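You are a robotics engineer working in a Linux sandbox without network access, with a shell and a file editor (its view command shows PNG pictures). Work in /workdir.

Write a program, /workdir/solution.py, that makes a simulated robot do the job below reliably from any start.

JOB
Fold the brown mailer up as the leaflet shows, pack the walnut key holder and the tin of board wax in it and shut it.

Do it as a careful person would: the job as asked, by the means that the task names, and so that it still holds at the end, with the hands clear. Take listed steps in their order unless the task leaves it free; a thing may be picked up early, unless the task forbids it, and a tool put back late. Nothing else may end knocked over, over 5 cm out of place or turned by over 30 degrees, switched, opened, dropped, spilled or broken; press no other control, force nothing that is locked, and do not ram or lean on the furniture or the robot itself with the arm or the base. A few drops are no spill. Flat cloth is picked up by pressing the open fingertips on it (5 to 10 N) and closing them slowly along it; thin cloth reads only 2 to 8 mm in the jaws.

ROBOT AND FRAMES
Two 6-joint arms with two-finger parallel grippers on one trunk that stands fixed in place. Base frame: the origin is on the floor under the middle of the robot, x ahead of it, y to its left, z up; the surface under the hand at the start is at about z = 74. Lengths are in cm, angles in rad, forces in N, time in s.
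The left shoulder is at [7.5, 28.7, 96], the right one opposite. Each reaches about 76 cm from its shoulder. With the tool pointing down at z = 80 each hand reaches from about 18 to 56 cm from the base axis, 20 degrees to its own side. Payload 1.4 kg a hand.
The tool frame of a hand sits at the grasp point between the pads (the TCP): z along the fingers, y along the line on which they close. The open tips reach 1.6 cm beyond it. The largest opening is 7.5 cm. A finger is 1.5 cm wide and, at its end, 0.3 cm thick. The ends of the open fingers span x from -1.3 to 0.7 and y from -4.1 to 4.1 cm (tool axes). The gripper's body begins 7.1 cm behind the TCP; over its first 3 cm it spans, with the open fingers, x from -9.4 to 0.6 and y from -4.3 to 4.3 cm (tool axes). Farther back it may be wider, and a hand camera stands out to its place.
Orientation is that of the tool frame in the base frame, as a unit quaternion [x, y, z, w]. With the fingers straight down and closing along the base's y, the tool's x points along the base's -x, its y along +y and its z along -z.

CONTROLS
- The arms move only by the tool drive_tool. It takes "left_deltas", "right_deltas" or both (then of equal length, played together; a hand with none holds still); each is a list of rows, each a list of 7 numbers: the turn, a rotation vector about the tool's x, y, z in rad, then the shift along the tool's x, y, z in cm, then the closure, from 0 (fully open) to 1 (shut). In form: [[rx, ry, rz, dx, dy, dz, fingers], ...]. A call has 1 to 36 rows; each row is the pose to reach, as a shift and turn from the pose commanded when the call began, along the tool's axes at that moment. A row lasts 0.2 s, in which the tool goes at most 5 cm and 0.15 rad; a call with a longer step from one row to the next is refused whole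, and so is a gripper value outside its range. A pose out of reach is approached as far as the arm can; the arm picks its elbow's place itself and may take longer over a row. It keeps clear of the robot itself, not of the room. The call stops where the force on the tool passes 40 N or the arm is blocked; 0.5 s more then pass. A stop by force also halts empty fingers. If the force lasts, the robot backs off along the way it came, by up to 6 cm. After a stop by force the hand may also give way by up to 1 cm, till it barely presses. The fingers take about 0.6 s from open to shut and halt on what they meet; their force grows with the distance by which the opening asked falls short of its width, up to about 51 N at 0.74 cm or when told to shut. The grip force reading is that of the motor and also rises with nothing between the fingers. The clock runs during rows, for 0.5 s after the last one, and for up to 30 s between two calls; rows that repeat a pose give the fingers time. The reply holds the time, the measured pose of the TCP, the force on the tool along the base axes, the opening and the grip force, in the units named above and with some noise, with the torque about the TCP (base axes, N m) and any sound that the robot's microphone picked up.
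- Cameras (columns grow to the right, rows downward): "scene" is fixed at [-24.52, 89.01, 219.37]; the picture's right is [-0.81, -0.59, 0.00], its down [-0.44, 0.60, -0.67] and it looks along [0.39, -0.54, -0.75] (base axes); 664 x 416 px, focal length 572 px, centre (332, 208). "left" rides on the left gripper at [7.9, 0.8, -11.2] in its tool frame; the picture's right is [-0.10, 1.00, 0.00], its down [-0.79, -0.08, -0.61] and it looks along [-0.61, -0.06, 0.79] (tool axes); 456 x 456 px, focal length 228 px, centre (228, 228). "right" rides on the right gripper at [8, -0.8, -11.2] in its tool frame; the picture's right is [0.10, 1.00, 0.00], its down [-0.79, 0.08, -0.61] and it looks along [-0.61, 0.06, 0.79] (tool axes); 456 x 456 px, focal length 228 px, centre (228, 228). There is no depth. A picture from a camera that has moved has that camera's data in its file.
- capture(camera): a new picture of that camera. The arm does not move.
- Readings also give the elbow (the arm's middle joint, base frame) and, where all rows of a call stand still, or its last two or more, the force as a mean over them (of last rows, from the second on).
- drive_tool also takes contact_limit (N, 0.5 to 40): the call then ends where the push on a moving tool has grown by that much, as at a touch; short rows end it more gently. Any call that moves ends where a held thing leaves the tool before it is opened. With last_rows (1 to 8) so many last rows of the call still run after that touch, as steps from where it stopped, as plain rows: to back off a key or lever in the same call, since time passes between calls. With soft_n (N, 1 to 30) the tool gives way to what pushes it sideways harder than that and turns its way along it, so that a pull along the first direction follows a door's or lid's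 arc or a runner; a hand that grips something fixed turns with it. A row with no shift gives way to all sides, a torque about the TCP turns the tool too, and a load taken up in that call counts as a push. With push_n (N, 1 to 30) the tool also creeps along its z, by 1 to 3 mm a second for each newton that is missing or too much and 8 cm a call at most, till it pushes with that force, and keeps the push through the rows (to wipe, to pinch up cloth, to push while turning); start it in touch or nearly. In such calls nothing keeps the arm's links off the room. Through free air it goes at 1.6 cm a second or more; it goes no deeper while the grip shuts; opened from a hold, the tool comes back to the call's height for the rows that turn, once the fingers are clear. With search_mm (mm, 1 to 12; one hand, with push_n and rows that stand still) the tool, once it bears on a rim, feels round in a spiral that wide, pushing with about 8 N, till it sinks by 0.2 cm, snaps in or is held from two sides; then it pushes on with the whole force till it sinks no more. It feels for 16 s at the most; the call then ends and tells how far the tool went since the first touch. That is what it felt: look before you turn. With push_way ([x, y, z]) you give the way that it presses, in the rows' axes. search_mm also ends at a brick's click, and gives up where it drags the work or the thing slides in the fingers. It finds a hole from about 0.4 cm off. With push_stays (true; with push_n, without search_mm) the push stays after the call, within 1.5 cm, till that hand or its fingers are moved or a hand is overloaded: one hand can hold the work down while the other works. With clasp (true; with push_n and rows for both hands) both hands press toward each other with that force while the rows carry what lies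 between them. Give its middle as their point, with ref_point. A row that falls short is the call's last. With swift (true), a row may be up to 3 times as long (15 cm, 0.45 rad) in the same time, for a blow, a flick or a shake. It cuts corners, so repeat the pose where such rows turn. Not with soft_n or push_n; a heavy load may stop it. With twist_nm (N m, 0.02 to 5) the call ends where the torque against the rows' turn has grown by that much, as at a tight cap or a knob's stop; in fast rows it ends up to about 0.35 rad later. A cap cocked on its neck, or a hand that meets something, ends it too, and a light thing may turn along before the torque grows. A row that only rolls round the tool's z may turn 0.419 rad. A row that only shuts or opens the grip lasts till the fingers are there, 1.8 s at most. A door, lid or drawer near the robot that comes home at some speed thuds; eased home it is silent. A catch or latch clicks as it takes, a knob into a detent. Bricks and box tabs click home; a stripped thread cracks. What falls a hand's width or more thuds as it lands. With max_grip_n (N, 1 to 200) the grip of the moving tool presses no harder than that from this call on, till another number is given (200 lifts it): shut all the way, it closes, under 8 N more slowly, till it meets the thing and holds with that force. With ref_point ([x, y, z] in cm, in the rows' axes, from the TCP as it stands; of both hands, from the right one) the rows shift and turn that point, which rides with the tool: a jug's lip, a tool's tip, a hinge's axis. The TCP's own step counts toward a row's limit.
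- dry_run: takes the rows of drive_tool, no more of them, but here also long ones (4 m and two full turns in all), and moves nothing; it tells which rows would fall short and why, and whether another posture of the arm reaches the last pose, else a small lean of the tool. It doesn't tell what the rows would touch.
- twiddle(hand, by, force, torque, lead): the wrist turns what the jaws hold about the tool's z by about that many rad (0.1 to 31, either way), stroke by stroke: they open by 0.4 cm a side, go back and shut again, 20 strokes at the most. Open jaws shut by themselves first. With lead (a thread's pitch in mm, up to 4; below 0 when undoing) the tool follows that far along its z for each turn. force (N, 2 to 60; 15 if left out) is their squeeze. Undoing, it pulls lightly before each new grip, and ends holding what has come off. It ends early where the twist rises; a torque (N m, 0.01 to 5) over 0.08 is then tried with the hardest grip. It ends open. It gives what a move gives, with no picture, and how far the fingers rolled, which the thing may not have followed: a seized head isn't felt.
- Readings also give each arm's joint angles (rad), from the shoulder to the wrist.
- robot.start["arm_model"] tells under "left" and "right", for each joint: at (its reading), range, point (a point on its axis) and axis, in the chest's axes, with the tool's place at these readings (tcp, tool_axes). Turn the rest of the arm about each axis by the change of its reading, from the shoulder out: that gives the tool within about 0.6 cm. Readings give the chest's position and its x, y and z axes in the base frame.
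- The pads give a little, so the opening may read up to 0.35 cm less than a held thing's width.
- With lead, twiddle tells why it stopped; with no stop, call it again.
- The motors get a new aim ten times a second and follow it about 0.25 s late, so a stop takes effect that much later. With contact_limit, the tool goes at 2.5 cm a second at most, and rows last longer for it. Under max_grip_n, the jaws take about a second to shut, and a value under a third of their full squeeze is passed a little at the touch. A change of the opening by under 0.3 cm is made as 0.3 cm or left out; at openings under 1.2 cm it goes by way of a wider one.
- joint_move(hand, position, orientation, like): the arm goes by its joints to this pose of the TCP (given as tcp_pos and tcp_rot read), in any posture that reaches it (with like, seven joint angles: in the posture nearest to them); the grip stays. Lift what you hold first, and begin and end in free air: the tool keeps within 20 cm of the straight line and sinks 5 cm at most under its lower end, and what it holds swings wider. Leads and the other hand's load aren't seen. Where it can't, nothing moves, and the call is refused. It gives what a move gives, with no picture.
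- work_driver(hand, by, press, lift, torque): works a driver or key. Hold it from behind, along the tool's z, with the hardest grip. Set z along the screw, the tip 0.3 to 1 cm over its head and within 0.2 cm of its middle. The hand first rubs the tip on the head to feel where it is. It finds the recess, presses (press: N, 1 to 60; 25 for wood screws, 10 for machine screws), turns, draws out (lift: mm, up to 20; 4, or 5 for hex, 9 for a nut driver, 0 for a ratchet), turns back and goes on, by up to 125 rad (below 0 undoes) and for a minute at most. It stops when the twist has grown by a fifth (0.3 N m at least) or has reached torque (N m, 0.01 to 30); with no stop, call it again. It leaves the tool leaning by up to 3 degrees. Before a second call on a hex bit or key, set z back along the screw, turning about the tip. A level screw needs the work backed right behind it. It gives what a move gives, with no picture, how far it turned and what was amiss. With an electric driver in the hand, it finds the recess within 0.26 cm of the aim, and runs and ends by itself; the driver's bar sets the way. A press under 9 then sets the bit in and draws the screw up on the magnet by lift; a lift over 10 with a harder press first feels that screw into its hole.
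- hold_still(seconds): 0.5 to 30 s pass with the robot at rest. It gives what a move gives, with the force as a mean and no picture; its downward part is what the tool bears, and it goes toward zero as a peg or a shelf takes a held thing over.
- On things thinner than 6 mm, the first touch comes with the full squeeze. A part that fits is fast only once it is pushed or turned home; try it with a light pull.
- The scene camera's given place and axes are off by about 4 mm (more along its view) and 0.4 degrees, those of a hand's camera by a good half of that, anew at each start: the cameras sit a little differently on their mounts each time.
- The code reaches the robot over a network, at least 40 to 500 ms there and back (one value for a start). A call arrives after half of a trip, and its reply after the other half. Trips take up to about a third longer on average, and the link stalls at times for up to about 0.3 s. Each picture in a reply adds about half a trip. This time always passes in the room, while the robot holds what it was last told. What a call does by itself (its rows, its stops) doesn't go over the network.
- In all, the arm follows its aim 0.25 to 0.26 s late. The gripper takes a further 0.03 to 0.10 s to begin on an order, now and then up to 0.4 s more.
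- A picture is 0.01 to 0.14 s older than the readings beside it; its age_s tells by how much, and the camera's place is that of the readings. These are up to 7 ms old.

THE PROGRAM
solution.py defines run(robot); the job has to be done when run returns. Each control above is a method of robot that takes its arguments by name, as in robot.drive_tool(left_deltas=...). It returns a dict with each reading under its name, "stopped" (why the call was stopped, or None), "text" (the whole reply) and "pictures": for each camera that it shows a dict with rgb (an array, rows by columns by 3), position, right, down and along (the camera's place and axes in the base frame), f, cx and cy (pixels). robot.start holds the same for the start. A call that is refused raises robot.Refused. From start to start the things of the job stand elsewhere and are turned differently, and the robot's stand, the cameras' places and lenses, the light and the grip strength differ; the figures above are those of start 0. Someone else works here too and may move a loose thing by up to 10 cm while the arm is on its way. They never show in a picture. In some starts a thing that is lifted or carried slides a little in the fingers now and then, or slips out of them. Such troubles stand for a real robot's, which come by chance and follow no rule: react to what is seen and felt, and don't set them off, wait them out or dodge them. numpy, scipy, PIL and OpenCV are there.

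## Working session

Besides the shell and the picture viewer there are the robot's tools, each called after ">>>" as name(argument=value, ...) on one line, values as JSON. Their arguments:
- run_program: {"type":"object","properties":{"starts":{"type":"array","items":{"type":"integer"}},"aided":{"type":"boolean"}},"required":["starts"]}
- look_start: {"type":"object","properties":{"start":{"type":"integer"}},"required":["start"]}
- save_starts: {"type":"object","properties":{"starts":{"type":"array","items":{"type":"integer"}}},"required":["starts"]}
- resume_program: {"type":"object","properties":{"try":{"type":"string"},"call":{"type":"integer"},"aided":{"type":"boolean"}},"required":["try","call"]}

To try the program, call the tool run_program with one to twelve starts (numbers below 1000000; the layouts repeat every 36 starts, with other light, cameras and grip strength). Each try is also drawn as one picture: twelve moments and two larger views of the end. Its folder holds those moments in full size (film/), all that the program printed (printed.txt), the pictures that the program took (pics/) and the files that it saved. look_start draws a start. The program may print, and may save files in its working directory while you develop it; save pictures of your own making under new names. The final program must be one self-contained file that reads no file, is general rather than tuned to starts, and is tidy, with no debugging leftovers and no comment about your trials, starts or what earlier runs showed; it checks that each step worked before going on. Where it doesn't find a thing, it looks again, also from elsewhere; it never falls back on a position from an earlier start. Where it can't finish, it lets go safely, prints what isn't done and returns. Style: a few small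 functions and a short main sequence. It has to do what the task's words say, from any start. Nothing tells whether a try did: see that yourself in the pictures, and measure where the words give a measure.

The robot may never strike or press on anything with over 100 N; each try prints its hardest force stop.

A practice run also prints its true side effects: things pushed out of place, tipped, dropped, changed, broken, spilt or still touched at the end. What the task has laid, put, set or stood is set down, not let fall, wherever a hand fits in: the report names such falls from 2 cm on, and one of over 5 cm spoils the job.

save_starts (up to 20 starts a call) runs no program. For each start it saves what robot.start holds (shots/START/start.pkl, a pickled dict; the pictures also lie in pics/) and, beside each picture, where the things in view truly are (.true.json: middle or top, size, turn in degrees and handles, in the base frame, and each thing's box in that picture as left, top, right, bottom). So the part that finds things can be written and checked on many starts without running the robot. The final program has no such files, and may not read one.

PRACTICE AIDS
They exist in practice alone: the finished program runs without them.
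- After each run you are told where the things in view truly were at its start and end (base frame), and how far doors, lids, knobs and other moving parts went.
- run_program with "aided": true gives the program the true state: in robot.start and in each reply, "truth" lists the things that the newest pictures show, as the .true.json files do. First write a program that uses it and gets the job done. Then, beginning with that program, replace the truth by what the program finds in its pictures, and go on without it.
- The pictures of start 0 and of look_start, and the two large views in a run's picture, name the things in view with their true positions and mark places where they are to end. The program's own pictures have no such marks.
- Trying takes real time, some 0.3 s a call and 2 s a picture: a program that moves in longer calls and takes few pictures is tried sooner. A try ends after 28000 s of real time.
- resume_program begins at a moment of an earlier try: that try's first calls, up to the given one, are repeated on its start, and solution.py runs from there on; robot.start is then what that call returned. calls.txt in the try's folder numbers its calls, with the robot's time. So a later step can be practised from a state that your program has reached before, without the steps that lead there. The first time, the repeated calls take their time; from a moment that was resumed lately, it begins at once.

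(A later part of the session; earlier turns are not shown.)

>>> run_program(starts=[64,65,66,67,68,70])

```text
start 64: the program ran to its end; ended at 894 s after 498 calls; force stops 1, the hardest at 40 N; side effects: none; picture: runs/114_start64/film.png
truly, at the start (base frame, cm): brown mailer middle [41.1, 14.3, 74.1], turned -55.0 degrees; walnut key holder middle [54.1, 43.4, 74.9], turned 155.0 degrees; brown mailer inside top [41.5, 14.5, 74.3], turned -55.0 degrees; tin of board wax middle [54.0, -17.9, 74.9], turned 10.0 degrees; brown mailer left inner wall middle [29.8, 30.7, 74.1], turned to 0.0 degrees (shut 90.0, open 0.0); brown mailer left wall top middle [31.8, 27.8, 74.1], turned to 0.0 degrees (shut 90.0, open 0.0); brown mailer left outer wall middle [33.7, 25.0, 74.1], turned to -0.0 degrees (shut 90.0, open 0.0); brown mailer left back ear middle [41.6, 29.3, 74.1], turned to 0.0 degrees (shut 90.0, open 0.0); brown mailer left front ear middle [26.9, 19.2, 74.1], turned to -0.0 degrees (shut 90.0, open 0.0); brown mailer left lid wing middle [49.7, 33.6, 74.1], turned to 0.0 degrees (shut 90.0, open 0.0)
truly, at the end (base frame, cm): brown mailer right wall top middle [37.3, -0.9, 80.4], turned to 92.9 degrees (shut 90.0, open 0.0); brown mailer left wall top middle [41.5, 17.7, 80.4], turned to 93.4 degrees (shut 90.0, open 0.0); brown mailer right outer wall middle [37.2, -1.2, 77.3], turned to 89.6 degrees (shut 90.0, open 0.0); brown mailer right lid wing middle [37.6, 0.4, 77.9], turned to 101.6 degrees (shut 90.0, open 0.0); brown mailer right inner wall middle [37.3, -0.5, 77.3], turned to 86.5 degrees (shut 90.0, open 0.0); brown mailer left outer wall middle [41.5, 18.0, 77.3], turned to 89.6 degrees (shut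 90.0, open 0.0); brown mailer left lid wing middle [41.2, 16.4, 77.9], turned to 101.5 degrees (shut 90.0, open 0.0); brown mailer left inner wall middle [41.4, 17.3, 77.3], turned to 86.0 degrees (shut 90.0, open 0.0); brown mailer lid middle [39.4, 8.4, 80.2], turned to 91.2 degrees (shut 90.0, open 0.0); brown mailer front wall middle [33.6, 9.7, 77.3], turned to 89.2 degrees (shut 90.0, open 0.0); brown mailer back wall middle [45.1, 7.1, 77.3], turned to 91.1 degrees (shut 90.0, open 0.0)
truly, parts that move: brown mailer left inner wall turns from 90 (shut) to 0 (open) degrees: 0 at the start, 0 to 110 on the way, 86 at the end; brown mailer left wall top turns from 90 (shut) to 0 (open) degrees: 0 at the start, 0 to 97.5 on the way, 93.4 at the end; brown mailer left outer wall turns from 90 (shut) to 0 (open) degrees: -0 at the start, -0 to 90.3 on the way, 89.6 at the end; brown mailer left back ear turns from 90 (shut) to 0 (open) degrees: 0 at the start, -24.5 to 161.6 on the way, 89.5 at the end; brown mailer left front ear turns from 90 (shut) to 0 (open) degrees: -0 at the start, -75.7 to 156.4 on the way, 89.5 at the end; brown mailer left lid wing turns from 90 (shut) to 0 (open) degrees: 0 at the start, -8.6 to 172 on the way, 101.5 at the end; brown mailer front wall turns from 90 (shut) to 0 (open) degrees: 0 at the start, 0 to 160.5 on the way, 89.2 at the end; brown mailer back wall turns from 90 (shut) to 0 (open) degrees: -0 at the start, -0.3 to 147.5 on the way, 91.1 at the end
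fold front (left hand): stopped in row 2 (left hand): the force on the tool passed its limit at 40 N (the readings are from after the stop); the commanded pose is now the measured one
The mailer is folded, packed and shut.

start 65: the program ran to its end; ended at 935 s after 497 calls; force stops 0; side effects: none; picture: runs/114_start65/film.png
truly, at the start (base frame, cm): brown mailer middle [39.6, -4.0, 74.1], turned 158.0 degrees; walnut key holder middle [25.1, 30.6, 74.9], turned -58.0 degrees; brown mailer inside top [39.4, -4.4, 74.3], turned 158.0 degrees; tin of board wax middle [28.4, -39.0, 74.9], turned -57.0 degrees; brown mailer right front ear middle [31.8, 8.8, 74.1], turned to -0.0 degrees (shut 90.0, open 0.0); brown mailer left lid wing middle [43.0, -24.9, 74.1], turned to 0.0 degrees (shut 90.0, open 0.0); brown mailer lid middle [32.8, -20.7, 74.1], turned to -0.0 degrees (shut 90.0, open 0.0); brown mailer tuck flap middle [29.6, -28.5, 74.1], turned to -0.0 degrees (shut 90.0, open 0.0); brown mailer right outer wall middle [27.6, 0.9, 74.1], turned to -0.0 degrees (shut 90.0, open 0.0); brown mailer right wall top middle [24.3, 2.2, 74.1], turned to 0.0 degrees (shut 90.0, open 0.0); brown mailer right inner wall middle [21.2, 3.5, 74.1], turned to 0.0 degrees (shut 90.0, open 0.0); brown mailer left back ear middle [47.4, -16.9, 74.1], turned to 0.0 degrees (shut 90.0, open 0.0); brown mailer front wall middle [43.0, 4.3, 74.1], turned to 0.0 degrees (shut 90.0, open 0.0); brown mailer back wall middle [36.2, -12.4, 74.1], turned to -0.0 degrees (shut 90.0, open 0.0); brown mailer right lid wing middle [22.6, -16.5, 74.1], turned to 0.0 degrees (shut 90.0, open 0.0); brown mailer right back ear middle [25.0, -7.7, 74.1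], turned to 0.0 degrees (shut 90.0, open 0.0)
truly, at the end (base frame, cm): brown mailer right wall top middle [37.8, -0.3, 80.4], turned to 93.2 degrees (shut 90.0, open 0.0); brown mailer left wall top middle [42.3, 18.2, 80.4], turned to 91.7 degrees (shut 90.0, open 0.0); brown mailer right outer wall middle [37.7, -0.7, 77.3], turned to 89.6 degrees (shut 90.0, open 0.0); brown mailer right lid wing middle [38.1, 0.9, 77.9], turned to 101.6 degrees (shut 90.0, open 0.0); brown mailer right inner wall middle [37.9, 0.0, 77.3], turned to 86.1 degrees (shut 90.0, open 0.0); brown mailer left outer wall middle [42.3, 18.5, 77.3], turned to 89.6 degrees (shut 90.0, open 0.0); brown mailer left lid wing middle [42.0, 16.9, 77.9], turned to 101.5 degrees (shut 90.0, open 0.0); brown mailer left inner wall middle [42.2, 17.8, 77.3], turned to 87.6 degrees (shut 90.0, open 0.0); brown mailer lid middle [40.0, 8.9, 80.2], turned to 91.2 degrees (shut 90.0, open 0.0); brown mailer front wall middle [34.2, 10.3, 77.3], turned to 89.2 degrees (shut 90.0, open 0.0); brown mailer back wall middle [45.7, 7.5, 77.3], turned to 91.1 degrees (shut 90.0, open 0.0)
truly, parts that move: brown mailer right front ear turns from 90 (shut) to 0 (open) degrees: -0 at the start, -74.2 to 155.5 on the way, 89.5 at the end; brown mailer left lid wing turns from 90 (shut) to 0 (open) degrees: 0 at the start, -10.2 to 172 on the way, 101.5 at the end; brown mailer lid turns from 90 (shut) to 0 (open) degrees: -0 at the start, -7.4 to 91.2 on the way, 91.2 at the end; brown mailer tuck flap turns from 90 (shut) to 0 (open) degrees: -0 at the start, -0.6 to 115.2 on the way, 88.4 at the end; brown mailer right outer wall turns from 90 (shut) to 0 (open) degrees: -0 at the start, -0 to 90 on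 the way, 89.6 at the end; brown mailer right wall top turns from 90 (shut) to 0 (open) degrees: 0 at the start, 0 to 98.2 on the way, 93.2 at the end; brown mailer right inner wall turns from 90 (shut) to 0 (open) degrees: 0 at the start, 0 to 108.7 on the way, 86.1 at the end; brown mailer left back ear turns from 90 (shut) to 0 (open) degrees: 0 at the start, -25.2 to 165.6 on the way, 89.5 at the end
The mailer is folded, packed and shut.

start 66: the program ran to its end; ended at 849 s after 481 calls; force stops 0; side effects: none; picture: runs/114_start66/film.png
truly, at the start (base frame, cm): brown mailer middle [32.4, -1.3, 74.1], turned -48.0 degrees; walnut key holder middle [30.5, 27.0, 74.9], turned -12.0 degrees; brown mailer inside top [32.7, -1.0, 74.3], turned -48.0 degrees; tin of board wax middle [30.7, -27.6, 74.9], turned 162.0 degrees; brown mailer left back ear middle [30.8, 13.7, 74.1], turned to 0.0 degrees (shut 90.0, open 0.0); brown mailer right front ear middle [33.9, -16.2, 74.1], turned to -0.0 degrees (shut 90.0, open 0.0); brown mailer front wall middle [25.7, -7.3, 74.1], turned to 0.0 degrees (shut 90.0, open 0.0); brown mailer left outer wall middle [23.6, 8.4, 74.1], turned to -0.0 degrees (shut 90.0, open 0.0); brown mailer right outer wall middle [41.1, -10.9, 74.1], turned to -0.0 degrees (shut 90.0, open 0.0); brown mailer left lid wing middle [38.3, 19.0, 74.1], turned to 0.0 degrees (shut 90.0, open 0.0); brown mailer back wall middle [39.1, 4.8, 74.1], turned to -0.0 degrees (shut 90.0, open 0.0); brown mailer left wall top middle [21.3, 11.0, 74.1], turned to -0.0 degrees (shut 90.0, open 0.0); brown mailer right wall top middle [43.4, -13.5, 74.1], turned to 0.0 degrees (shut 90.0, open 0.0); brown mailer left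 inner wall middle [19.0, 13.5, 74.1], turned to -0.0 degrees (shut 90.0, open 0.0); brown mailer lid middle [45.7, 10.8, 74.1], turned to -0.0 degrees (shut 90.0, open 0.0); brown mailer right inner wall middle [45.7, -16.0, 74.1], turned to 0.0 degrees (shut 90.0, open 0.0)
truly, at the end (base frame, cm): brown mailer right wall top middle [38.2, -0.6, 80.4], turned to 92.9 degrees (shut 90.0, open 0.0); brown mailer left wall top middle [42.6, 17.9, 80.4], turned to 91.8 degrees (shut 90.0, open 0.0); brown mailer right outer wall middle [38.1, -0.9, 77.3], turned to 89.6 degrees (shut 90.0, open 0.0); brown mailer right lid wing middle [38.5, 0.4, 77.9], turned to 95.0 degrees (shut 90.0, open 0.0); brown mailer right inner wall middle [38.3, -0.2, 77.3], turned to 86.4 degrees (shut 90.0, open 0.0); brown mailer left outer wall middle [42.7, 18.3, 77.3], turned to 89.6 degrees (shut 90.0, open 0.0); brown mailer left lid wing middle [42.4, 16.7, 77.9], turned to 101.5 degrees (shut 90.0, open 0.0); brown mailer left inner wall middle [42.5, 17.6, 77.3], turned to 87.5 degrees (shut 90.0, open 0.0); brown mailer lid middle [40.4, 8.7, 80.2], turned to 91.2 degrees (shut 90.0, open 0.0); brown mailer front wall middle [34.6, 10.1, 77.3], turned to 89.3 degrees (shut 90.0, open 0.0); brown mailer back wall middle [46.1, 7.3, 77.3], turned to 91.1 degrees (shut 90.0, open 0.0); mailer leaflet middle [70.8, -29.3, 87.3], turned -101.0 degrees
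truly, parts that move: brown mailer left back ear turns from 90 (shut) to 0 (open) degrees: 0 at the start, -25.3 to 172 on the way, 89.5 at the end; brown mailer right front ear turns from 90 (shut) to 0 (open) degrees: -0 at the start, -74.6 to 161.6 on the way, 89.5 at the end; brown mailer front wall turns from 90 (shut) to 0 (open) degrees: 0 at the start, 0 to 160.2 on the way, 89.3 at the end; brown mailer left outer wall turns from 90 (shut) to 0 (open) degrees: -0 at the start, -0 to 90.3 on the way, 89.6 at the end; brown mailer right outer wall turns from 90 (shut) to 0 (open) degrees: -0 at the start, -0 to 90.3 on the way, 89.6 at the end; brown mailer left lid wing turns from 90 (shut) to 0 (open) degrees: 0 at the start, -5.9 to 172 on the way, 101.5 at the end; brown mailer back wall turns from 90 (shut) to 0 (open) degrees: -0 at the start, -0.3 to 147.8 on the way, 91.1 at the end; brown mailer left wall top turns from 90 (shut) to 0 (open) degrees: -0 at the start, -0 to 94.7 on the way, 91.8 at the end
The mailer is folded, packed and shut.

start 67: the program ran to its end; ended at 900 s after 487 calls; force stops 0; side effects: none; picture: runs/114_start67/film.png
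truly, at the start (base frame, cm): brown mailer middle [37.6, -8.2, 74.1], turned -47.0 degrees; walnut key holder middle [26.2, 29.8, 74.9], turned -52.0 degrees; brown mailer inside top [37.9, -7.9, 74.3], turned -47.0 degrees; tin of board wax middle [38.3, -35.0, 74.9], turned 91.0 degrees; brown mailer left back ear middle [35.9, 6.7, 74.1], turned to 0.0 degrees (shut 90.0, open 0.0); brown mailer left wall top middle [26.4, 3.9, 74.1], turned to 0.0 degrees (shut 90.0, open 0.0); brown mailer left outer wall middle [28.8, 1.4, 74.1], turned to -0.0 degrees (shut 90.0, open 0.0); brown mailer left inner wall middle [24.1, 6.5, 74.1], turned to 0.0 degrees (shut 90.0, open 0.0); brown mailer left lid wing middle [43.4, 12.1, 74.1], turned to 0.0 degrees (shut 90.0, open 0.0); brown mailer back wall middle [44.2, -2.1, 74.1], turned to -0.0 degrees (shut 90.0, open 0.0); brown mailer left front ear middle [22.8, -5.3, 74.1], turned to -0.0 degrees (shut 90.0, open 0.0); brown mailer lid middle [50.8, 3.9, 74.1], turned to -0.0 degrees (shut 90.0, open 0.0); brown mailer front wall middle [30.9, -14.3, 74.1], turned to 0.0 degrees (shut 90.0, open 0.0); brown mailer tuck flap middle [57.1, 9.7, 74.1], turned to -0.0 degrees (shut 90.0, open 0.0); brown mailer right back ear middle [52.3, -11.1, 74.1], turned to 0.0 degrees (shut 90.0, open 0.0); brown mailer right lid wing middle [58.3, -4.2, 74.1], turned to 0.0 degrees (shut 90.0, open 0.0)
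truly, at the end (base frame, cm): brown mailer right wall top middle [35.0, 0.1, 80.4], turned to 93.0 degrees (shut 90.0, open 0.0); brown mailer left wall top middle [39.7, 18.5, 80.4], turned to 92.5 degrees (shut 90.0, open 0.0); brown mailer right outer wall middle [34.9, -0.3, 77.3], turned to 89.6 degrees (shut 90.0, open 0.0); brown mailer right lid wing middle [35.3, 1.1, 78.0], turned to 95.1 degrees (shut 90.0, open 0.0); brown mailer right inner wall middle [35.1, 0.4, 77.3], turned to 86.3 degrees (shut 90.0, open 0.0); brown mailer left lid wing middle [39.5, 17.5, 78.0], turned to 94.8 degrees (shut 90.0, open 0.0); brown mailer left outer wall middle [39.8, 18.8, 77.3], turned to 89.6 degrees (shut 90.0, open 0.0); brown mailer left inner wall middle [39.6, 18.2, 77.3], turned to 86.8 degrees (shut 90.0, open 0.0); brown mailer lid middle [37.4, 9.3, 80.3], turned to 90.3 degrees (shut 90.0, open 0.0); brown mailer tuck flap middle [31.9, 10.7, 77.4], turned to 89.3 degrees (shut 90.0, open 0.0); brown mailer front wall middle [31.6, 10.8, 77.3], turned to 89.3 degrees (shut 90.0, open 0.0); brown mailer back wall middle [43.0, 7.9, 77.3], turned to 90.9 degrees (shut 90.0, open 0.0)
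truly, parts that move: brown mailer left back ear turns from 90 (shut) to 0 (open) degrees: 0 at the start, -25 to 166.1 on the way, 89.5 at the end; brown mailer left wall top turns from 90 (shut) to 0 (open) degrees: 0 at the start, 0 to 97.8 on the way, 92.5 at the end; brown mailer left outer wall turns from 90 (shut) to 0 (open) degrees: -0 at the start, -0 to 90.4 on the way, 89.6 at the end; brown mailer left inner wall turns from 90 (shut) to 0 (open) degrees: 0 at the start, 0 to 105.6 on the way, 86.8 at the end; brown mailer left lid wing turns from 90 (shut) to 0 (open) degrees: 0 at the start, -11.5 to 172 on the way, 94.8 at the end; brown mailer back wall turns from 90 (shut) to 0 (open) degrees: -0 at the start, -0.3 to 147.9 on the way, 90.9 at the end; brown mailer left front ear turns from 90 (shut) to 0 (open) degrees: -0 at the start, -74.4 to 157.5 on the way, 89.5 at the end; brown mailer lid turns from 90 (shut) to 0 (open) degrees: -0 at the start, -8.9 to 91.5 on the way, 90.3 at the end
The mailer is folded, packed and shut.

start 68: the program ran to its end; ended at 1024 s after 514 calls; force stops 0; side effects: none; picture: runs/114_start68/film.png
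truly, at the start (base frame, cm): brown mailer middle [49.2, 22.3, 74.1], turned 165.0 degrees; walnut key holder middle [45.7, 43.5, 74.9], turned 172.0 degrees; brown mailer inside top [49.1, 21.9, 74.3], turned 165.0 degrees; tin of board wax middle [28.1, -6.8, 74.9], turned -108.0 degrees; brown mailer right lid wing middle [33.8, 7.8, 74.1], turned to 0.0 degrees (shut 90.0, open 0.0); brown mailer right back ear middle [35.2, 16.9, 74.1], turned to 0.0 degrees (shut 90.0, open 0.0); brown mailer tuck flap middle [42.3, -3.2, 74.1], turned to -0.0 degrees (shut 90.0, open 0.0); brown mailer lid middle [44.5, 5.0, 74.1], turned to -0.0 degrees (shut 90.0, open 0.0); brown mailer back wall middle [46.8, 13.5, 74.1], turned to -0.0 degrees (shut 90.0, open 0.0); brown mailer right wall top middle [33.3, 26.6, 74.1], turned to 0.0 degrees (shut 90.0, open 0.0); brown mailer right inner wall middle [30.0, 27.5, 74.1], turned to 0.0 degrees (shut 90.0, open 0.0); brown mailer right outer wall middle [36.7, 25.7, 74.1], turned to -0.0 degrees (shut 90.0, open 0.0); brown mailer left lid wing middle [55.1, 2.0, 74.1], turned to 0.0 degrees (shut 90.0, open 0.0); brown mailer left back ear middle [58.6, 10.5, 74.1], turned to 0.0 degrees (shut 90.0, open 0.0); brown mailer right front ear middle [39.8, 34.1, 74.1], turned to -0.0 degrees (shut 90.0, open 0.0); brown mailer front wall middle [51.6, 31.0, 74.1], turned to 0.0 degrees (shut 90.0, open 0.0)
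truly, at the end (base frame, cm): brown mailer right wall top middle [37.2, -0.8, 80.4], turned to 94.1 degrees (shut 90.0, open 0.0); brown mailer left wall top middle [41.7, 17.7, 80.4], turned to 91.5 degrees (shut 90.0, open 0.0); brown mailer right outer wall middle [37.1, -1.2, 77.3], turned to 89.6 degrees (shut 90.0, open 0.0); brown mailer right lid wing middle [37.5, 0.4, 77.9], turned to 101.5 degrees (shut 90.0, open 0.0); brown mailer right inner wall middle [37.3, -0.5, 77.3], turned to 85.2 degrees (shut 90.0, open 0.0); brown mailer left lid wing middle [41.5, 16.6, 77.9], turned to 95.9 degrees (shut 90.0, open 0.0); brown mailer left outer wall middle [41.8, 18.0, 77.3], turned to 89.6 degrees (shut 90.0, open 0.0); brown mailer left inner wall middle [41.6, 17.3, 77.3], turned to 87.8 degrees (shut 90.0, open 0.0); brown mailer lid middle [39.5, 8.4, 80.2], turned to 91.3 degrees (shut 90.0, open 0.0); brown mailer front wall middle [33.7, 9.8, 77.3], turned to 89.3 degrees (shut 90.0, open 0.0); brown mailer back wall middle [45.1, 7.0, 77.3], turned to 91.0 degrees (shut 90.0, open 0.0)
truly, parts that move: brown mailer right lid wing turns from 90 (shut) to 0 (open) degrees: 0 at the start, 0 to 172 on the way, 101.5 at the end; brown mailer right back ear turns from 90 (shut) to 0 (open) degrees: 0 at the start, -10 to 162.7 on the way, 89.5 at the end; brown mailer tuck flap turns from 90 (shut) to 0 (open) degrees: -0 at the start, -1.4 to 115.2 on the way, 88.3 at the end; brown mailer lid turns from 90 (shut) to 0 (open) degrees: -0 at the start, -6.1 to 91.3 on the way, 91.3 at the end; brown mailer back wall turns from 90 (shut) to 0 (open) degrees: -0 at the start, -0.3 to 147.6 on the way, 91 at the end; brown mailer right wall top turns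 from 90 (shut) to 0 (open) degrees: 0 at the start, 0 to 98.2 on the way, 94.1 at the end; brown mailer right inner wall turns from 90 (shut) to 0 (open) degrees: 0 at the start, 0 to 107 on the way, 85.2 at the end; brown mailer right outer wall turns from 90 (shut) to 0 (open) degrees: -0 at the start, -0 to 90.4 on the way, 89.6 at the end
fold wing (left hand): the mailer has moved
The mailer is folded, packed and shut.

start 70: the program ran to its end; ended at 1032 s after 522 calls; force stops 0; side effects: none; picture: runs/114_start70/film.png
truly, at the start (base frame, cm): brown mailer middle [47.0, 6.1, 74.1], turned -175.0 degrees; walnut key holder middle [49.7, 27.9, 74.9], turned -142.0 degrees; brown mailer inside top [47.0, 5.7, 74.3], turned -175.0 degrees; tin of board wax middle [31.4, -37.3, 74.9], turned -121.0 degrees; brown mailer right lid wing middle [37.7, -12.9, 74.1], turned to 0.0 degrees (shut 90.0, open 0.0); brown mailer right back ear middle [35.8, -3.9, 74.1], turned to 0.0 degrees (shut 90.0, open 0.0); brown mailer right inner wall middle [27.2, 4.3, 74.1], turned to 0.0 degrees (shut 90.0, open 0.0); brown mailer right wall top middle [30.6, 4.6, 74.1], turned to 0.0 degrees (shut 90.0, open 0.0); brown mailer lid middle [48.7, -11.8, 74.1], turned to -0.0 degrees (shut 90.0, open 0.0); brown mailer right outer wall middle [34.1, 4.9, 74.1], turned to -0.0 degrees (shut 90.0, open 0.0); brown mailer tuck flap middle [49.4, -20.3, 74.1], turned to -0.0 degrees (shut 90.0, open 0.0); brown mailer back wall middle [47.8, -2.9, 74.1], turned to -0.0 degrees (shut 90.0, open 0.0); brown mailer right front ear middle [34.1, 13.9, 74.1], turned to -0.0 degrees (shut 90.0, open 0.0); brown mailer left lid wing middle [59.7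, -10.8, 74.1], turned to 0.0 degrees (shut 90.0, open 0.0); brown mailer left back ear middle [59.9, -1.7, 74.1], turned to 0.0 degrees (shut 90.0, open 0.0); brown mailer front wall middle [46.2, 15.1, 74.1], turned to 0.0 degrees (shut 90.0, open 0.0)
truly, at the end (base frame, cm): brown mailer right wall top middle [36.6, -0.6, 80.4], turned to 93.4 degrees (shut 90.0, open 0.0); brown mailer left wall top middle [40.6, 18.0, 80.4], turned to 92.9 degrees (shut 90.0, open 0.0); brown mailer right outer wall middle [36.5, -0.9, 77.3], turned to 89.6 degrees (shut 90.0, open 0.0); brown mailer right lid wing middle [36.9, 0.6, 77.9], turned to 101.4 degrees (shut 90.0, open 0.0); brown mailer right inner wall middle [36.7, -0.2, 77.3], turned to 86.0 degrees (shut 90.0, open 0.0); brown mailer left lid wing middle [40.5, 17.0, 77.9], turned to 94.9 degrees (shut 90.0, open 0.0); brown mailer left outer wall middle [40.7, 18.3, 77.3], turned to 89.6 degrees (shut 90.0, open 0.0); brown mailer left inner wall middle [40.6, 17.6, 77.3], turned to 86.4 degrees (shut 90.0, open 0.0); brown mailer lid middle [38.7, 8.7, 80.2], turned to 91.2 degrees (shut 90.0, open 0.0); brown mailer front wall middle [32.8, 10.0, 77.3], turned to 89.3 degrees (shut 90.0, open 0.0); brown mailer back wall middle [44.3, 7.5, 77.3], turned to 91.1 degrees (shut 90.0, open 0.0)
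truly, parts that move: brown mailer right lid wing turns from 90 (shut) to 0 (open) degrees: 0 at the start, -1.4 to 172 on the way, 101.4 at the end; brown mailer right back ear turns from 90 (shut) to 0 (open) degrees: 0 at the start, -27.2 to 162.8 on the way, 89.5 at the end; brown mailer right inner wall turns from 90 (shut) to 0 (open) degrees: 0 at the start, 0 to 109.6 on the way, 86 at the end; brown mailer right wall top turns from 90 (shut) to 0 (open) degrees: 0 at the start, 0 to 98.3 on the way, 93.4 at the end; brown mailer lid turns from 90 (shut) to 0 (open) degrees: -0 at the start, -6.8 to 91.2 on the way, 91.2 at the end; brown mailer right outer wall turns from 90 (shut) to 0 (open) degrees: -0 at the start, -0 to 90.3 on the way, 89.6 at the end; brown mailer tuck flap turns from 90 (shut) to 0 (open) degrees: -0 at the start, -0.2 to 113.4 on the way, 88.3 at the end; brown mailer back wall turns from 90 (shut) to 0 (open) degrees: -0 at the start, -0.3 to 147.8 on the way, 91.1 at the end
pack (right hand): the tin is not in the right hand
The mailer is folded, packed and shut.
```

```bash
cd /workdir && ls runs | tail -8 && ls runs/114_start64
```

```text
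113_start24
113_start25
114_start64
114_start65
114_start66
114_start67
114_start68
114_start70
calls.txt
film
film.png
pics
printed.txt
solution.py
```

View /workdir/runs/114_start64/film.png

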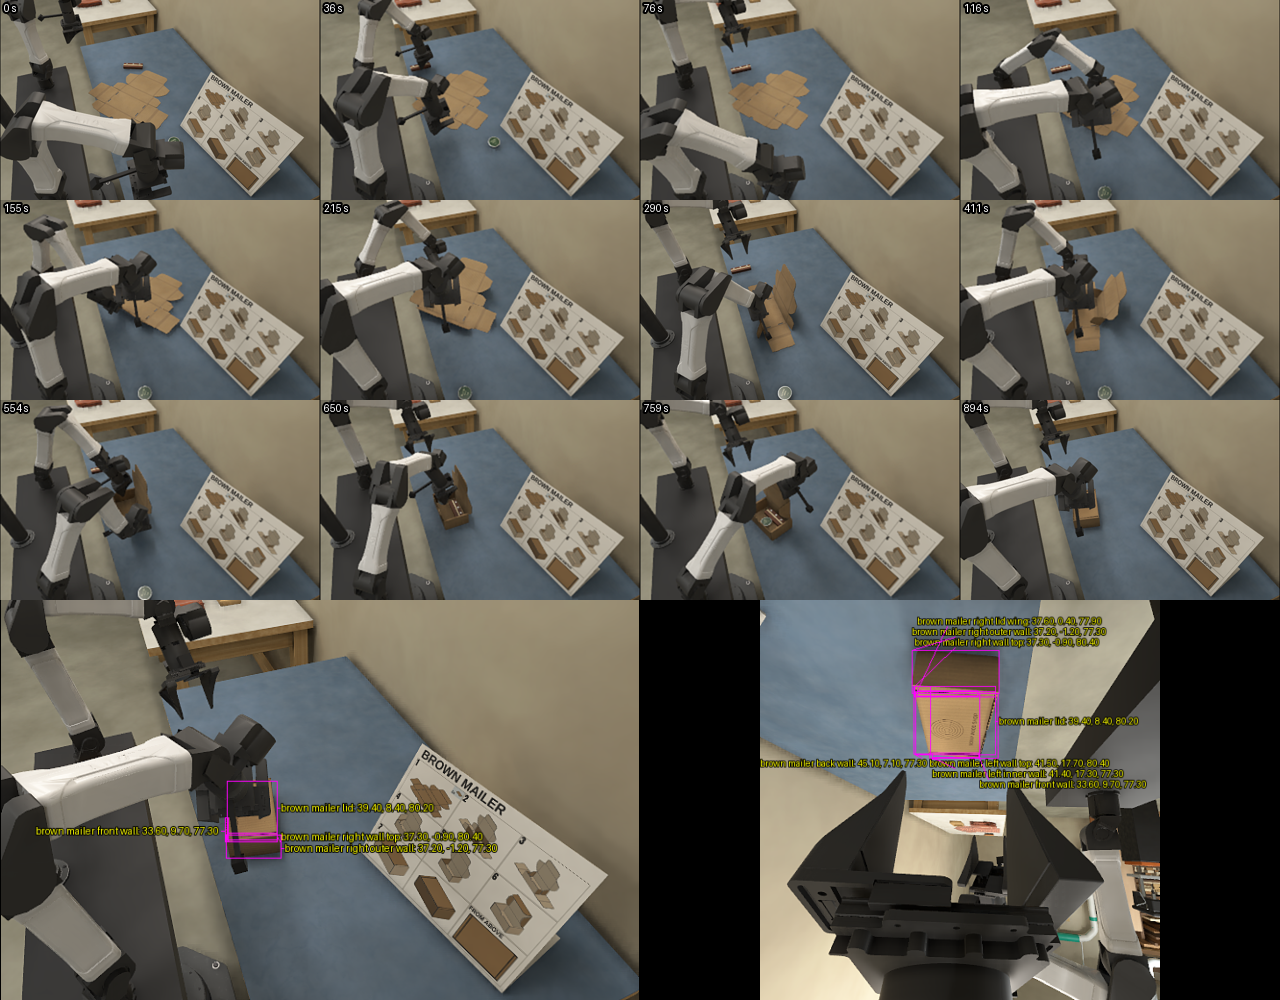

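>>> run_program(starts=[71,37,41,57,63,62])

```text
start 71: the program ran to its end; ended at 973 s after 515 calls; force stops 0; side effects: none; picture: runs/115_start71/film.png
truly, at the start (base frame, cm): brown mailer middle [48.5, 2.9, 74.1], turned -160.0 degrees; walnut key holder middle [38.9, 29.3, 74.9], turned -158.0 degrees; brown mailer inside top [48.7, 2.6, 74.3], turned -160.0 degrees; tin of board wax middle [33.3, -31.9, 74.9], turned -44.0 degrees; brown mailer right inner wall middle [29.9, -4.0, 74.1], turned to 0.0 degrees (shut 90.0, open 0.0); brown mailer right wall top middle [33.1, -2.8, 74.1], turned to 0.0 degrees (shut 90.0, open 0.0); brown mailer right back ear middle [40.3, -9.7, 74.1], turned to 0.0 degrees (shut 90.0, open 0.0); brown mailer right outer wall middle [36.4, -1.6, 74.1], turned to -0.0 degrees (shut 90.0, open 0.0); brown mailer right lid wing middle [44.5, -17.8, 74.1], turned to 0.0 degrees (shut 90.0, open 0.0); brown mailer right front ear middle [34.1, 7.1, 74.1], turned to -0.0 degrees (shut 90.0, open 0.0); brown mailer back wall middle [51.7, -5.6, 74.1], turned to -0.0 degrees (shut 90.0, open 0.0); brown mailer lid middle [54.8, -13.9, 74.1], turned to -0.0 degrees (shut 90.0, open 0.0); brown mailer front wall middle [45.4, 11.4, 74.1], turned to 0.0 degrees (shut 90.0, open 0.0); brown mailer tuck flap middle [57.8, -21.9, 74.1], turned to -0.0 degrees (shut 90.0, open 0.0); brown mailer left back ear middle [63.0, -1.2, 74.1], turned to 0.0 degrees (shut 90.0, open 0.0); brown mailer left lid wing middle [65.2, -10.1, 74.1], turned to 0.0 degrees (shut 90.0, open 0.0)
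truly, at the end (base frame, cm): brown mailer right wall top middle [37.5, -0.6, 80.4], turned to 93.5 degrees (shut 90.0, open 0.0); brown mailer left wall top middle [41.9, 17.9, 80.4], turned to 91.5 degrees (shut 90.0, open 0.0); brown mailer right outer wall middle [37.4, -0.9, 77.3], turned to 89.6 degrees (shut 90.0, open 0.0); brown mailer right lid wing middle [37.8, 0.4, 77.9], turned to 95.5 degrees (shut 90.0, open 0.0); brown mailer right inner wall middle [37.6, -0.3, 77.3], turned to 85.8 degrees (shut 90.0, open 0.0); brown mailer left lid wing middle [41.8, 16.9, 77.9], turned to 95.3 degrees (shut 90.0, open 0.0); brown mailer left outer wall middle [42.0, 18.2, 77.3], turned to 89.6 degrees (shut 90.0, open 0.0); brown mailer left inner wall middle [41.8, 17.5, 77.3], turned to 87.9 degrees (shut 90.0, open 0.0); brown mailer lid middle [39.8, 8.6, 80.2], turned to 91.4 degrees (shut 90.0, open 0.0); brown mailer front wall middle [33.9, 10.0, 77.3], turned to 89.4 degrees (shut 90.0, open 0.0); brown mailer back wall middle [45.4, 7.3, 77.3], turned to 90.9 degrees (shut 90.0, open 0.0)
truly, parts that move: brown mailer right inner wall turns from 90 (shut) to 0 (open) degrees: 0 at the start, 0 to 107.2 on the way, 85.8 at the end; brown mailer right wall top turns from 90 (shut) to 0 (open) degrees: 0 at the start, 0 to 98.2 on the way, 93.5 at the end; brown mailer right back ear turns from 90 (shut) to 0 (open) degrees: 0 at the start, -10.2 to 165.7 on the way, 89.5 at the end; brown mailer right outer wall turns from 90 (shut) to 0 (open) degrees: -0 at the start, -0 to 89.9 on the way, 89.6 at the end; brown mailer right lid wing turns from 90 (shut) to 0 (open) degrees: 0 at the start, 0 to 172 on the way, 95.5 at the end; brown mailer right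 front ear turns from 90 (shut) to 0 (open) degrees: -0 at the start, -72 to 158 on the way, 89.5 at the end; brown mailer back wall turns from 90 (shut) to 0 (open) degrees: -0 at the start, -0.3 to 147.8 on the way, 90.9 at the end; brown mailer lid turns from 90 (shut) to 0 (open) degrees: -0 at the start, -6.2 to 91.4 on the way, 91.4 at the end
park (left hand): the key holder is not in the left hand
pack (right hand): the tin is not in the right hand
The mailer is folded, packed and shut.

start 37: the program ran to its end; ended at 957 s after 509 calls; force stops 0; side effects: none; picture: runs/115_start37/film.png
truly, at the start (base frame, cm): brown mailer middle [41.1, 0.3, 74.1], turned -66.0 degrees; walnut key holder middle [58.2, 36.4, 74.9], turned -121.0 degrees; brown mailer inside top [41.5, 0.5, 74.3], turned -66.0 degrees; tin of board wax middle [60.0, -17.2, 74.9], turned 169.0 degrees; brown mailer left wall top middle [34.4, 15.4, 74.1], turned to 0.0 degrees (shut 90.0, open 0.0); brown mailer left inner wall middle [33.0, 18.5, 74.1], turned to 0.0 degrees (shut 90.0, open 0.0); brown mailer left outer wall middle [35.8, 12.2, 74.1], turned to -0.0 degrees (shut 90.0, open 0.0); brown mailer right front ear middle [37.9, -14.4, 74.1], turned to -0.0 degrees (shut 90.0, open 0.0); brown mailer left back ear middle [44.3, 15.0, 74.1], turned to 0.0 degrees (shut 90.0, open 0.0); brown mailer front wall middle [32.9, -3.4, 74.1], turned to 0.0 degrees (shut 90.0, open 0.0); brown mailer left front ear middle [28.0, 7.8, 74.1], turned to -0.0 degrees (shut 90.0, open 0.0); brown mailer right outer wall middle [46.4, -11.5, 74.1], turned to -0.0 degrees (shut 90.0, open 0.0); brown mailer right wall top middle [47.8, -14.7, 74.1], turned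 to 0.0 degrees (shut 90.0, open 0.0); brown mailer left lid wing middle [53.1, 17.8, 74.1], turned to 0.0 degrees (shut 90.0, open 0.0); brown mailer back wall middle [49.4, 4.0, 74.1], turned to -0.0 degrees (shut 90.0, open 0.0); brown mailer right inner wall middle [49.2, -17.8, 74.1], turned to 0.0 degrees (shut 90.0, open 0.0)
truly, at the end (base frame, cm): brown mailer right wall top middle [37.3, -0.2, 80.4], turned to 93.1 degrees (shut 90.0, open 0.0); brown mailer left wall top middle [41.8, 18.3, 80.4], turned to 91.5 degrees (shut 90.0, open 0.0); brown mailer right outer wall middle [37.3, -0.5, 77.3], turned to 89.6 degrees (shut 90.0, open 0.0); brown mailer right lid wing middle [37.6, 0.8, 77.9], turned to 95.5 degrees (shut 90.0, open 0.0); brown mailer right inner wall middle [37.4, 0.1, 77.3], turned to 86.2 degrees (shut 90.0, open 0.0); brown mailer left outer wall middle [41.9, 18.6, 77.3], turned to 89.6 degrees (shut 90.0, open 0.0); brown mailer left lid wing middle [41.6, 17.0, 77.9], turned to 101.5 degrees (shut 90.0, open 0.0); brown mailer left inner wall middle [41.7, 17.9, 77.3], turned to 87.8 degrees (shut 90.0, open 0.0); brown mailer lid middle [39.6, 9.0, 80.2], turned to 91.1 degrees (shut 90.0, open 0.0); brown mailer front wall middle [33.8, 10.4, 77.3], turned to 89.2 degrees (shut 90.0, open 0.0); brown mailer back wall middle [45.3, 7.7, 77.3], turned to 91.2 degrees (shut 90.0, open 0.0)
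truly, parts that move: brown mailer left wall top turns from 90 (shut) to 0 (open) degrees: 0 at the start, 0 to 97.7 on the way, 91.5 at the end; brown mailer left inner wall turns from 90 (shut) to 0 (open) degrees: 0 at the start, 0 to 107.6 on the way, 87.8 at the end; brown mailer left outer wall turns from 90 (shut) to 0 (open) degrees: -0 at the start, -0 to 90.3 on the way, 89.6 at the end; brown mailer right front ear turns from 90 (shut) to 0 (open) degrees: -0 at the start, -73 to 158.4 on the way, 89.5 at the end; brown mailer left back ear turns from 90 (shut) to 0 (open) degrees: 0 at the start, -25.4 to 166.6 on the way, 89.5 at the end; brown mailer front wall turns from 90 (shut) to 0 (open) degrees: 0 at the start, 0 to 159.8 on the way, 89.2 at the end; brown mailer left front ear turns from 90 (shut) to 0 (open) degrees: -0 at the start, -72.7 to 159.9 on the way, 89.5 at the end; brown mailer right outer wall turns from 90 (shut) to 0 (open) degrees: -0 at the start, -0 to 90.1 on the way, 89.6 at the end
The mailer is folded, packed and shut.

start 41: the program ran to its end; ended at 1046 s after 548 calls; force stops 0; side effects: none; picture: runs/115_start41/film.png
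truly, at the start (base frame, cm): brown mailer middle [39.5, 19.5, 74.1], turned -85.0 degrees; walnut key holder middle [22.4, 40.7, 74.9], turned -7.0 degrees; brown mailer inside top [39.9, 19.5, 74.3], turned -85.0 degrees; tin of board wax middle [34.6, -20.8, 74.9], turned 111.0 degrees; brown mailer right front ear middle [31.6, 6.7, 74.1], turned to -0.0 degrees (shut 90.0, open 0.0); brown mailer left front ear middle [29.7, 30.9, 74.1], turned to -0.0 degrees (shut 90.0, open 0.0); brown mailer right inner wall middle [41.1, -0.4, 74.1], turned to 0.0 degrees (shut 90.0, open 0.0); brown mailer left outer wall middle [38.5, 32.5, 74.1], turned to -0.0 degrees (shut 90.0, open 0.0); brown mailer left wall top middle [38.2, 35.9, 74.1], turned to 0.0 degrees (shut 90.0, open 0.0); brown mailer right wall top middle [40.8, 3.1, 74.1], turned to 0.0 degrees (shut 90.0, open 0.0); brown mailer left inner wall middle [38.0, 39.4, 74.1], turned to 0.0 degrees (shut 90.0, open 0.0); brown mailer right outer wall middle [40.6, 6.5, 74.1], turned to -0.0 degrees (shut 90.0, open 0.0); brown mailer front wall middle [30.5, 18.8, 74.1], turned to 0.0 degrees (shut 90.0, open 0.0); brown mailer left back ear middle [47.5, 32.3, 74.1], turned to 0.0 degrees (shut 90.0, open 0.0); brown mailer back wall middle [48.6, 20.2, 74.1], turned to -0.0 degrees (shut 90.0, open 0.0); brown mailer right back ear middle [49.4, 8.1, 74.1], turned to 0.0 degrees (shut 90.0, open 0.0)
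truly, at the end (base frame, cm): brown mailer right wall top middle [37.4, -0.9, 80.4], turned to 93.2 degrees (shut 90.0, open 0.0); brown mailer left wall top middle [41.8, 17.7, 80.4], turned to 91.8 degrees (shut 90.0, open 0.0); brown mailer right outer wall middle [37.3, -1.2, 77.3], turned to 89.6 degrees (shut 90.0, open 0.0); brown mailer right lid wing middle [37.7, 0.4, 77.9], turned to 101.6 degrees (shut 90.0, open 0.0); brown mailer right inner wall middle [37.5, -0.5, 77.3], turned to 86.2 degrees (shut 90.0, open 0.0); brown mailer left outer wall middle [41.9, 18.0, 77.3], turned to 89.6 degrees (shut 90.0, open 0.0); brown mailer left lid wing middle [41.6, 16.4, 77.9], turned to 101.5 degrees (shut 90.0, open 0.0); brown mailer left inner wall middle [41.7, 17.3, 77.3], turned to 87.6 degrees (shut 90.0, open 0.0); brown mailer lid middle [39.6, 8.4, 80.2], turned to 91.1 degrees (shut 90.0, open 0.0); brown mailer front wall middle [33.8, 9.8, 77.3], turned to 89.2 degrees (shut 90.0, open 0.0); brown mailer back wall middle [45.3, 7.0, 77.3], turned to 91.2 degrees (shut 90.0, open 0.0); mailer leaflet middle [61.8, -33.4, 87.3], turned -88.0 degrees
truly, parts that move: brown mailer right front ear turns from 90 (shut) to 0 (open) degrees: -0 at the start, -76.3 to 164.7 on the way, 89.5 at the end; brown mailer left front ear turns from 90 (shut) to 0 (open) degrees: -0 at the start, -76.3 to 165.5 on the way, 89.5 at the end; brown mailer right inner wall turns from 90 (shut) to 0 (open) degrees: 0 at the start, -0.2 to 105.4 on the way, 86.2 at the end; brown mailer left outer wall turns from 90 (shut) to 0 (open) degrees: -0 at the start, -0 to 90.4 on the way, 89.6 at the end; brown mailer left wall top turns from 90 (shut) to 0 (open) degrees: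 0 at the start, 0 to 98.1 on the way, 91.8 at the end; brown mailer right wall top turns from 90 (shut) to 0 (open) degrees: 0 at the start, -0.2 to 98.3 on the way, 93.2 at the end; brown mailer left inner wall turns from 90 (shut) to 0 (open) degrees: 0 at the start, 0 to 110.1 on the way, 87.6 at the end; brown mailer right outer wall turns from 90 (shut) to 0 (open) degrees: -0 at the start, -0 to 90 on the way, 89.6 at the end
The mailer is folded, packed and shut.

start 57: the program ran to its end; ended at 1045 s after 554 calls; force stops 0; side effects: none; picture: runs/115_start57/film.png
truly, at the start (base frame, cm): brown mailer middle [45.2, 4.4, 74.1], turned 102.0 degrees; walnut key holder middle [40.9, 31.3, 74.9], turned -176.0 degrees; brown mailer inside top [44.8, 4.4, 74.3], turned 102.0 degrees; tin of board wax middle [48.1, -31.6, 74.9], turned -64.0 degrees; brown mailer right back ear middle [34.0, 14.5, 74.1], turned to 0.0 degrees (shut 90.0, open 0.0); brown mailer right lid wing middle [25.3, 11.6, 74.1], turned to 0.0 degrees (shut 90.0, open 0.0); brown mailer back wall middle [36.3, 2.6, 74.1], turned to -0.0 degrees (shut 90.0, open 0.0); brown mailer lid middle [27.6, 0.8, 74.1], turned to -0.0 degrees (shut 90.0, open 0.0); brown mailer right outer wall middle [42.5, 17.2, 74.1], turned to -0.0 degrees (shut 90.0, open 0.0); brown mailer right wall top middle [41.8, 20.6, 74.1], turned to 0.0 degrees (shut 90.0, open 0.0); brown mailer right inner wall middle [41.1, 24.0, 74.1], turned to 0.0 degrees (shut 90.0, open 0.0); brown mailer left lid wing middle [29.7, -10.0, 74.1], turned to 0.0 degrees (shut 90.0, open 0.0); brown mailer tuck flap middle [19.2, -0.9, 74.1], turned to -0.0 degrees (shut 90.0, open 0.0);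 brown mailer left back ear middle [38.9, -9.2, 74.1], turned to 0.0 degrees (shut 90.0, open 0.0); brown mailer right front ear middle [51.5, 18.1, 74.1], turned to -0.0 degrees (shut 90.0, open 0.0); brown mailer left outer wall middle [47.8, -8.3, 74.1], turned to -0.0 degrees (shut 90.0, open 0.0)
truly, at the end (base frame, cm): brown mailer right wall top middle [37.4, -0.7, 80.4], turned to 93.2 degrees (shut 90.0, open 0.0); brown mailer left wall top middle [41.8, 17.8, 80.4], turned to 91.2 degrees (shut 90.0, open 0.0); brown mailer right outer wall middle [37.3, -1.0, 77.3], turned to 89.6 degrees (shut 90.0, open 0.0); brown mailer right lid wing middle [37.7, 0.3, 77.9], turned to 95.3 degrees (shut 90.0, open 0.0); brown mailer right inner wall middle [37.5, -0.3, 77.3], turned to 86.1 degrees (shut 90.0, open 0.0); brown mailer left lid wing middle [41.6, 16.8, 77.9], turned to 95.3 degrees (shut 90.0, open 0.0); brown mailer left outer wall middle [41.8, 18.1, 77.3], turned to 89.6 degrees (shut 90.0, open 0.0); brown mailer left inner wall middle [41.7, 17.4, 77.3], turned to 88.2 degrees (shut 90.0, open 0.0); brown mailer lid middle [39.6, 8.5, 80.2], turned to 91.2 degrees (shut 90.0, open 0.0); brown mailer front wall middle [33.8, 9.9, 77.3], turned to 89.3 degrees (shut 90.0, open 0.0); brown mailer back wall middle [45.2, 7.2, 77.3], turned to 91.1 degrees (shut 90.0, open 0.0)
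truly, parts that move: brown mailer right back ear turns from 90 (shut) to 0 (open) degrees: 0 at the start, -25.1 to 166.6 on the way, 89.5 at the end; brown mailer right lid wing turns from 90 (shut) to 0 (open) degrees: 0 at the start, 0 to 172 on the way, 95.3 at the end; brown mailer back wall turns from 90 (shut) to 0 (open) degrees: -0 at the start, -0.3 to 148 on the way, 91.1 at the end; brown mailer lid turns from 90 (shut) to 0 (open) degrees: -0 at the start, -6.6 to 91.2 on the way, 91.2 at the end; brown mailer right outer wall turns from 90 (shut) to 0 (open) degrees: -0 at the start, -0 to 90 on the way, 89.6 at the end; brown mailer right wall top turns from 90 (shut) to 0 (open) degrees: 0 at the start, 0 to 98.2 on the way, 93.2 at the end; brown mailer right inner wall turns from 90 (shut) to 0 (open) degrees: 0 at the start, 0 to 107 on the way, 86.1 at the end; brown mailer left lid wing turns from 90 (shut) to 0 (open) degrees: 0 at the start, -9.8 to 172 on the way, 95.3 at the end
park (left hand): the key holder is not in the left hand
fold side (left hand): the side wall has sprung back
The mailer is folded, packed and shut.

start 63: the program ran to its end; ended at 1025 s after 452 calls; force stops 1, the hardest at 40 N; side effects: none; picture: runs/115_start63/film.png
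truly, at the start (base frame, cm): brown mailer middle [36.9, 6.8, 74.1], turned 0.0 degrees; walnut key holder middle [39.9, 43.6, 74.9], turned 96.0 degrees; brown mailer inside top [36.9, 7.2, 74.3], turned 0.0 degrees; tin of board wax middle [39.4, -25.7, 74.9], turned 128.0 degrees; brown mailer back wall middle [36.9, 15.8, 74.1], turned to -0.0 degrees (shut 90.0, open 0.0); brown mailer lid middle [36.9, 24.7, 74.1], turned to -0.0 degrees (shut 90.0, open 0.0); brown mailer front wall middle [36.9, -2.3, 74.1], turned to 0.0 degrees (shut 90.0, open 0.0); brown mailer left front ear middle [24.8, -2.2, 74.1], turned to -0.0 degrees (shut 90.0, open 0.0); brown mailer left lid wing middle [25.9, 24.8, 74.1], turned to 0.0 degrees (shut 90.0, open 0.0); brown mailer left back ear middle [24.8, 15.7, 74.1], turned to 0.0 degrees (shut 90.0, open 0.0); brown mailer tuck flap middle [36.9, 33.2, 74.1], turned to -0.0 degrees (shut 90.0, open 0.0); brown mailer right lid wing middle [48.0, 24.8, 74.1], turned to 0.0 degrees (shut 90.0, open 0.0); brown mailer right back ear middle [49.0, 15.7, 74.1], turned to 0.0 degrees (shut 90.0, open 0.0); brown mailer left outer wall middle [23.9, 6.8, 74.1], turned to -0.0 degrees (shut 90.0, open 0.0); brown mailer right front ear middle [49.0, -2.2, 74.1], turned to -0.0 degrees (shut 90.0, open 0.0); brown mailer left wall top middle [20.4, 6.8, 74.1], turned to -0.0 degrees (shut 90.0, open 0.0)
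truly, at the end (base frame, cm): brown mailer middle [41.8, 7.1, 74.1], turned -90.0 degrees; walnut key holder middle [35.6, 47.3, 74.9], turned 180.0 degrees; brown mailer inside top [42.2, 7.1, 74.3], turned -90.0 degrees; tin of board wax middle [39.4, -25.7, 74.9], turned 128.0 degrees; brown mailer left lid wing middle [48.0, 18.1, 86.3], turned to -1.2 degrees (shut 90.0, open 0.0); brown mailer right lid wing middle [47.8, -4.0, 86.3], turned to 0.3 degrees (shut 90.0, open 0.0); brown mailer left wall top middle [41.9, 16.6, 80.5], turned to 87.5 degrees (shut 90.0, open 0.0); brown mailer right wall top middle [41.8, -2.5, 80.4], turned to 93.0 degrees (shut 90.0, open 0.0); brown mailer tuck flap middle [48.0, 7.0, 94.7], turned to 0.0 degrees (shut 90.0, open 0.0); brown mailer left outer wall middle [41.9, 16.9, 77.3], turned to 89.6 degrees (shut 90.0, open 0.0); brown mailer right outer wall middle [41.8, -2.8, 77.3], turned to 89.6 degrees (shut 90.0, open 0.0); brown mailer left inner wall middle [41.9, 16.2, 77.4], turned to 91.8 degrees (shut 90.0, open 0.0); brown mailer right inner wall middle [41.8, -2.1, 77.3], turned to 86.3 degrees (shut 90.0, open 0.0); brown mailer lid middle [47.8, 7.0, 86.2], turned to -0.5 degrees (shut 90.0, open 0.0); brown mailer front wall middle [35.9, 7.1, 77.3], turned to 90.0 degrees (shut 90.0, open 0.0); brown mailer back wall middle [47.7, 7.0, 77.3], turned to 89.7 degrees (shut 90.0, open 0.0)
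truly, parts that move: brown mailer back wall turns from 90 (shut) to 0 (open) degrees: -0 at the start, -0.3 to 147.3 on the way, 89.7 at the end; brown mailer lid turns from 90 (shut) to 0 (open) degrees: -0 at the start, -2.7 to 3.6 on the way, -0.5 at the end; brown mailer front wall turns from 90 (shut) to 0 (open) degrees: 0 at the start, 0 to 154.8 on the way, 90 at the end; brown mailer left front ear turns from 90 (shut) to 0 (open) degrees: -0 at the start, -56.4 to 164.9 on the way, 89.5 at the end; brown mailer left lid wing turns from 90 (shut) to 0 (open) degrees: 0 at the start, -8.9 to 12.6 on the way, -1.2 at the end; brown mailer left back ear turns from 90 (shut) to 0 (open) degrees: 0 at the start, -25 to 158.9 on the way, 89.5 at the end; brown mailer tuck flap turns from 90 (shut) to 0 (open) degrees: -0 at the start, -0 to -0 on the way, 0 at the end; brown mailer right lid wing turns from 90 (shut) to 0 (open) degrees: 0 at the start, 0 to 0.4 on the way, 0.3 at the end
fold side (right hand): stopped in row 6 (right hand): the force on the tool passed its limit at 40 N (the readings are from after the stop); the commanded pose is now the measured one
fold side (right hand): the tabs do not click home
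fold side (right hand): the tabs do not click home
fold side (right hand): the tabs do not click home
Not done, as fold side (right hand) fails. Left to do: fold side (right hand), pack (left hand), pack (right hand), fold wing (right hand), fold wing (left hand), fold tuck (left hand), shut lid (left hand), press lid (left hand)

start 62: the program ran to its end; ended at 996 s after 495 calls; force stops 0; side effects: none; picture: runs/115_start62/film.png
truly, at the start (base frame, cm): brown mailer middle [46.7, 15.5, 74.1], turned -121.0 degrees; walnut key holder middle [58.9, 50.6, 74.9], turned -27.0 degrees; brown mailer inside top [47.1, 15.3, 74.3], turned -121.0 degrees; tin of board wax middle [54.7, -20.1, 74.9], turned 97.0 degrees; brown mailer left front ear middle [45.3, 30.5, 74.1], turned to -0.0 degrees (shut 90.0, open 0.0); brown mailer right inner wall middle [36.5, -1.6, 74.1], turned to 0.0 degrees (shut 90.0, open 0.0)
truly, at the end (base frame, cm): brown mailer right wall top middle [37.9, -0.4, 80.4], turned to 93.0 degrees (shut 90.0, open 0.0); brown mailer left wall top middle [41.3, 18.3, 80.4], turned to 92.1 degrees (shut 90.0, open 0.0); brown mailer left front ear middle [33.2, 20.7, 77.1], turned to -67.3 degrees (shut 90.0, open 0.0); brown mailer right outer wall middle [37.9, -0.8, 77.3], turned to 89.6 degrees (shut 90.0, open 0.0); brown mailer right lid wing middle [38.2, 0.6, 77.9], turned to 95.9 degrees (shut 90.0, open 0.0); brown mailer right inner wall middle [38.0, -0.1, 77.3], turned to 86.3 degrees (shut 90.0, open 0.0); brown mailer left outer wall middle [41.3, 18.6, 77.3], turned to 89.5 degrees (shut 90.0, open 0.0); brown mailer left lid wing middle [41.1, 17.0, 77.9], turned to 101.7 degrees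 (shut 90.0, open 0.0); brown mailer left inner wall middle [41.2, 17.9, 77.3], turned to 87.2 degrees (shut 90.0, open 0.0); brown mailer lid middle [39.7, 8.9, 80.2], turned to 91.3 degrees (shut 90.0, open 0.0); brown mailer front wall middle [33.8, 10.0, 77.3], turned to 89.1 degrees (shut 90.0, open 0.0); brown mailer back wall middle [45.4, 7.9, 77.3], turned to 91.0 degrees (shut 90.0, open 0.0)
truly, parts that move: brown mailer left front ear turns from 90 (shut) to 0 (open) degrees: -0 at the start, -71.8 to -0 on the way, -67.3 at the end; brown mailer right inner wall turns from 90 (shut) to 0 (open) degrees: 0 at the start, 0 to 106.1 on the way, 86.3 at the end; brown mailer front wall turns from 90 (shut) to 0 (open) degrees: 0 at the start, 0 to 159.3 on the way, 89.1 at the end; brown mailer right front ear turns from 90 (shut) to 0 (open) degrees: -0 at the start, -71.8 to 163.6 on the way, 89.5 at the end; brown mailer left outer wall turns from 90 (shut) to 0 (open) degrees: -0 at the start, -0 to 90.3 on the way, 89.5 at the end; brown mailer right outer wall turns from 90 (shut) to 0 (open) degrees: -0 at the start, -0 to 90.2 on the way, 89.6 at the end; brown mailer left wall top turns from 90 (shut) to 0 (open) degrees: 0 at the start, 0 to 94.7 on the way, 92.1 at the end; brown mailer right wall top turns from 90 (shut) to 0 (open) degrees: 0 at the start, 0 to 94.2 on the way, 93 at the end
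The mailer is folded, packed and shut.
```

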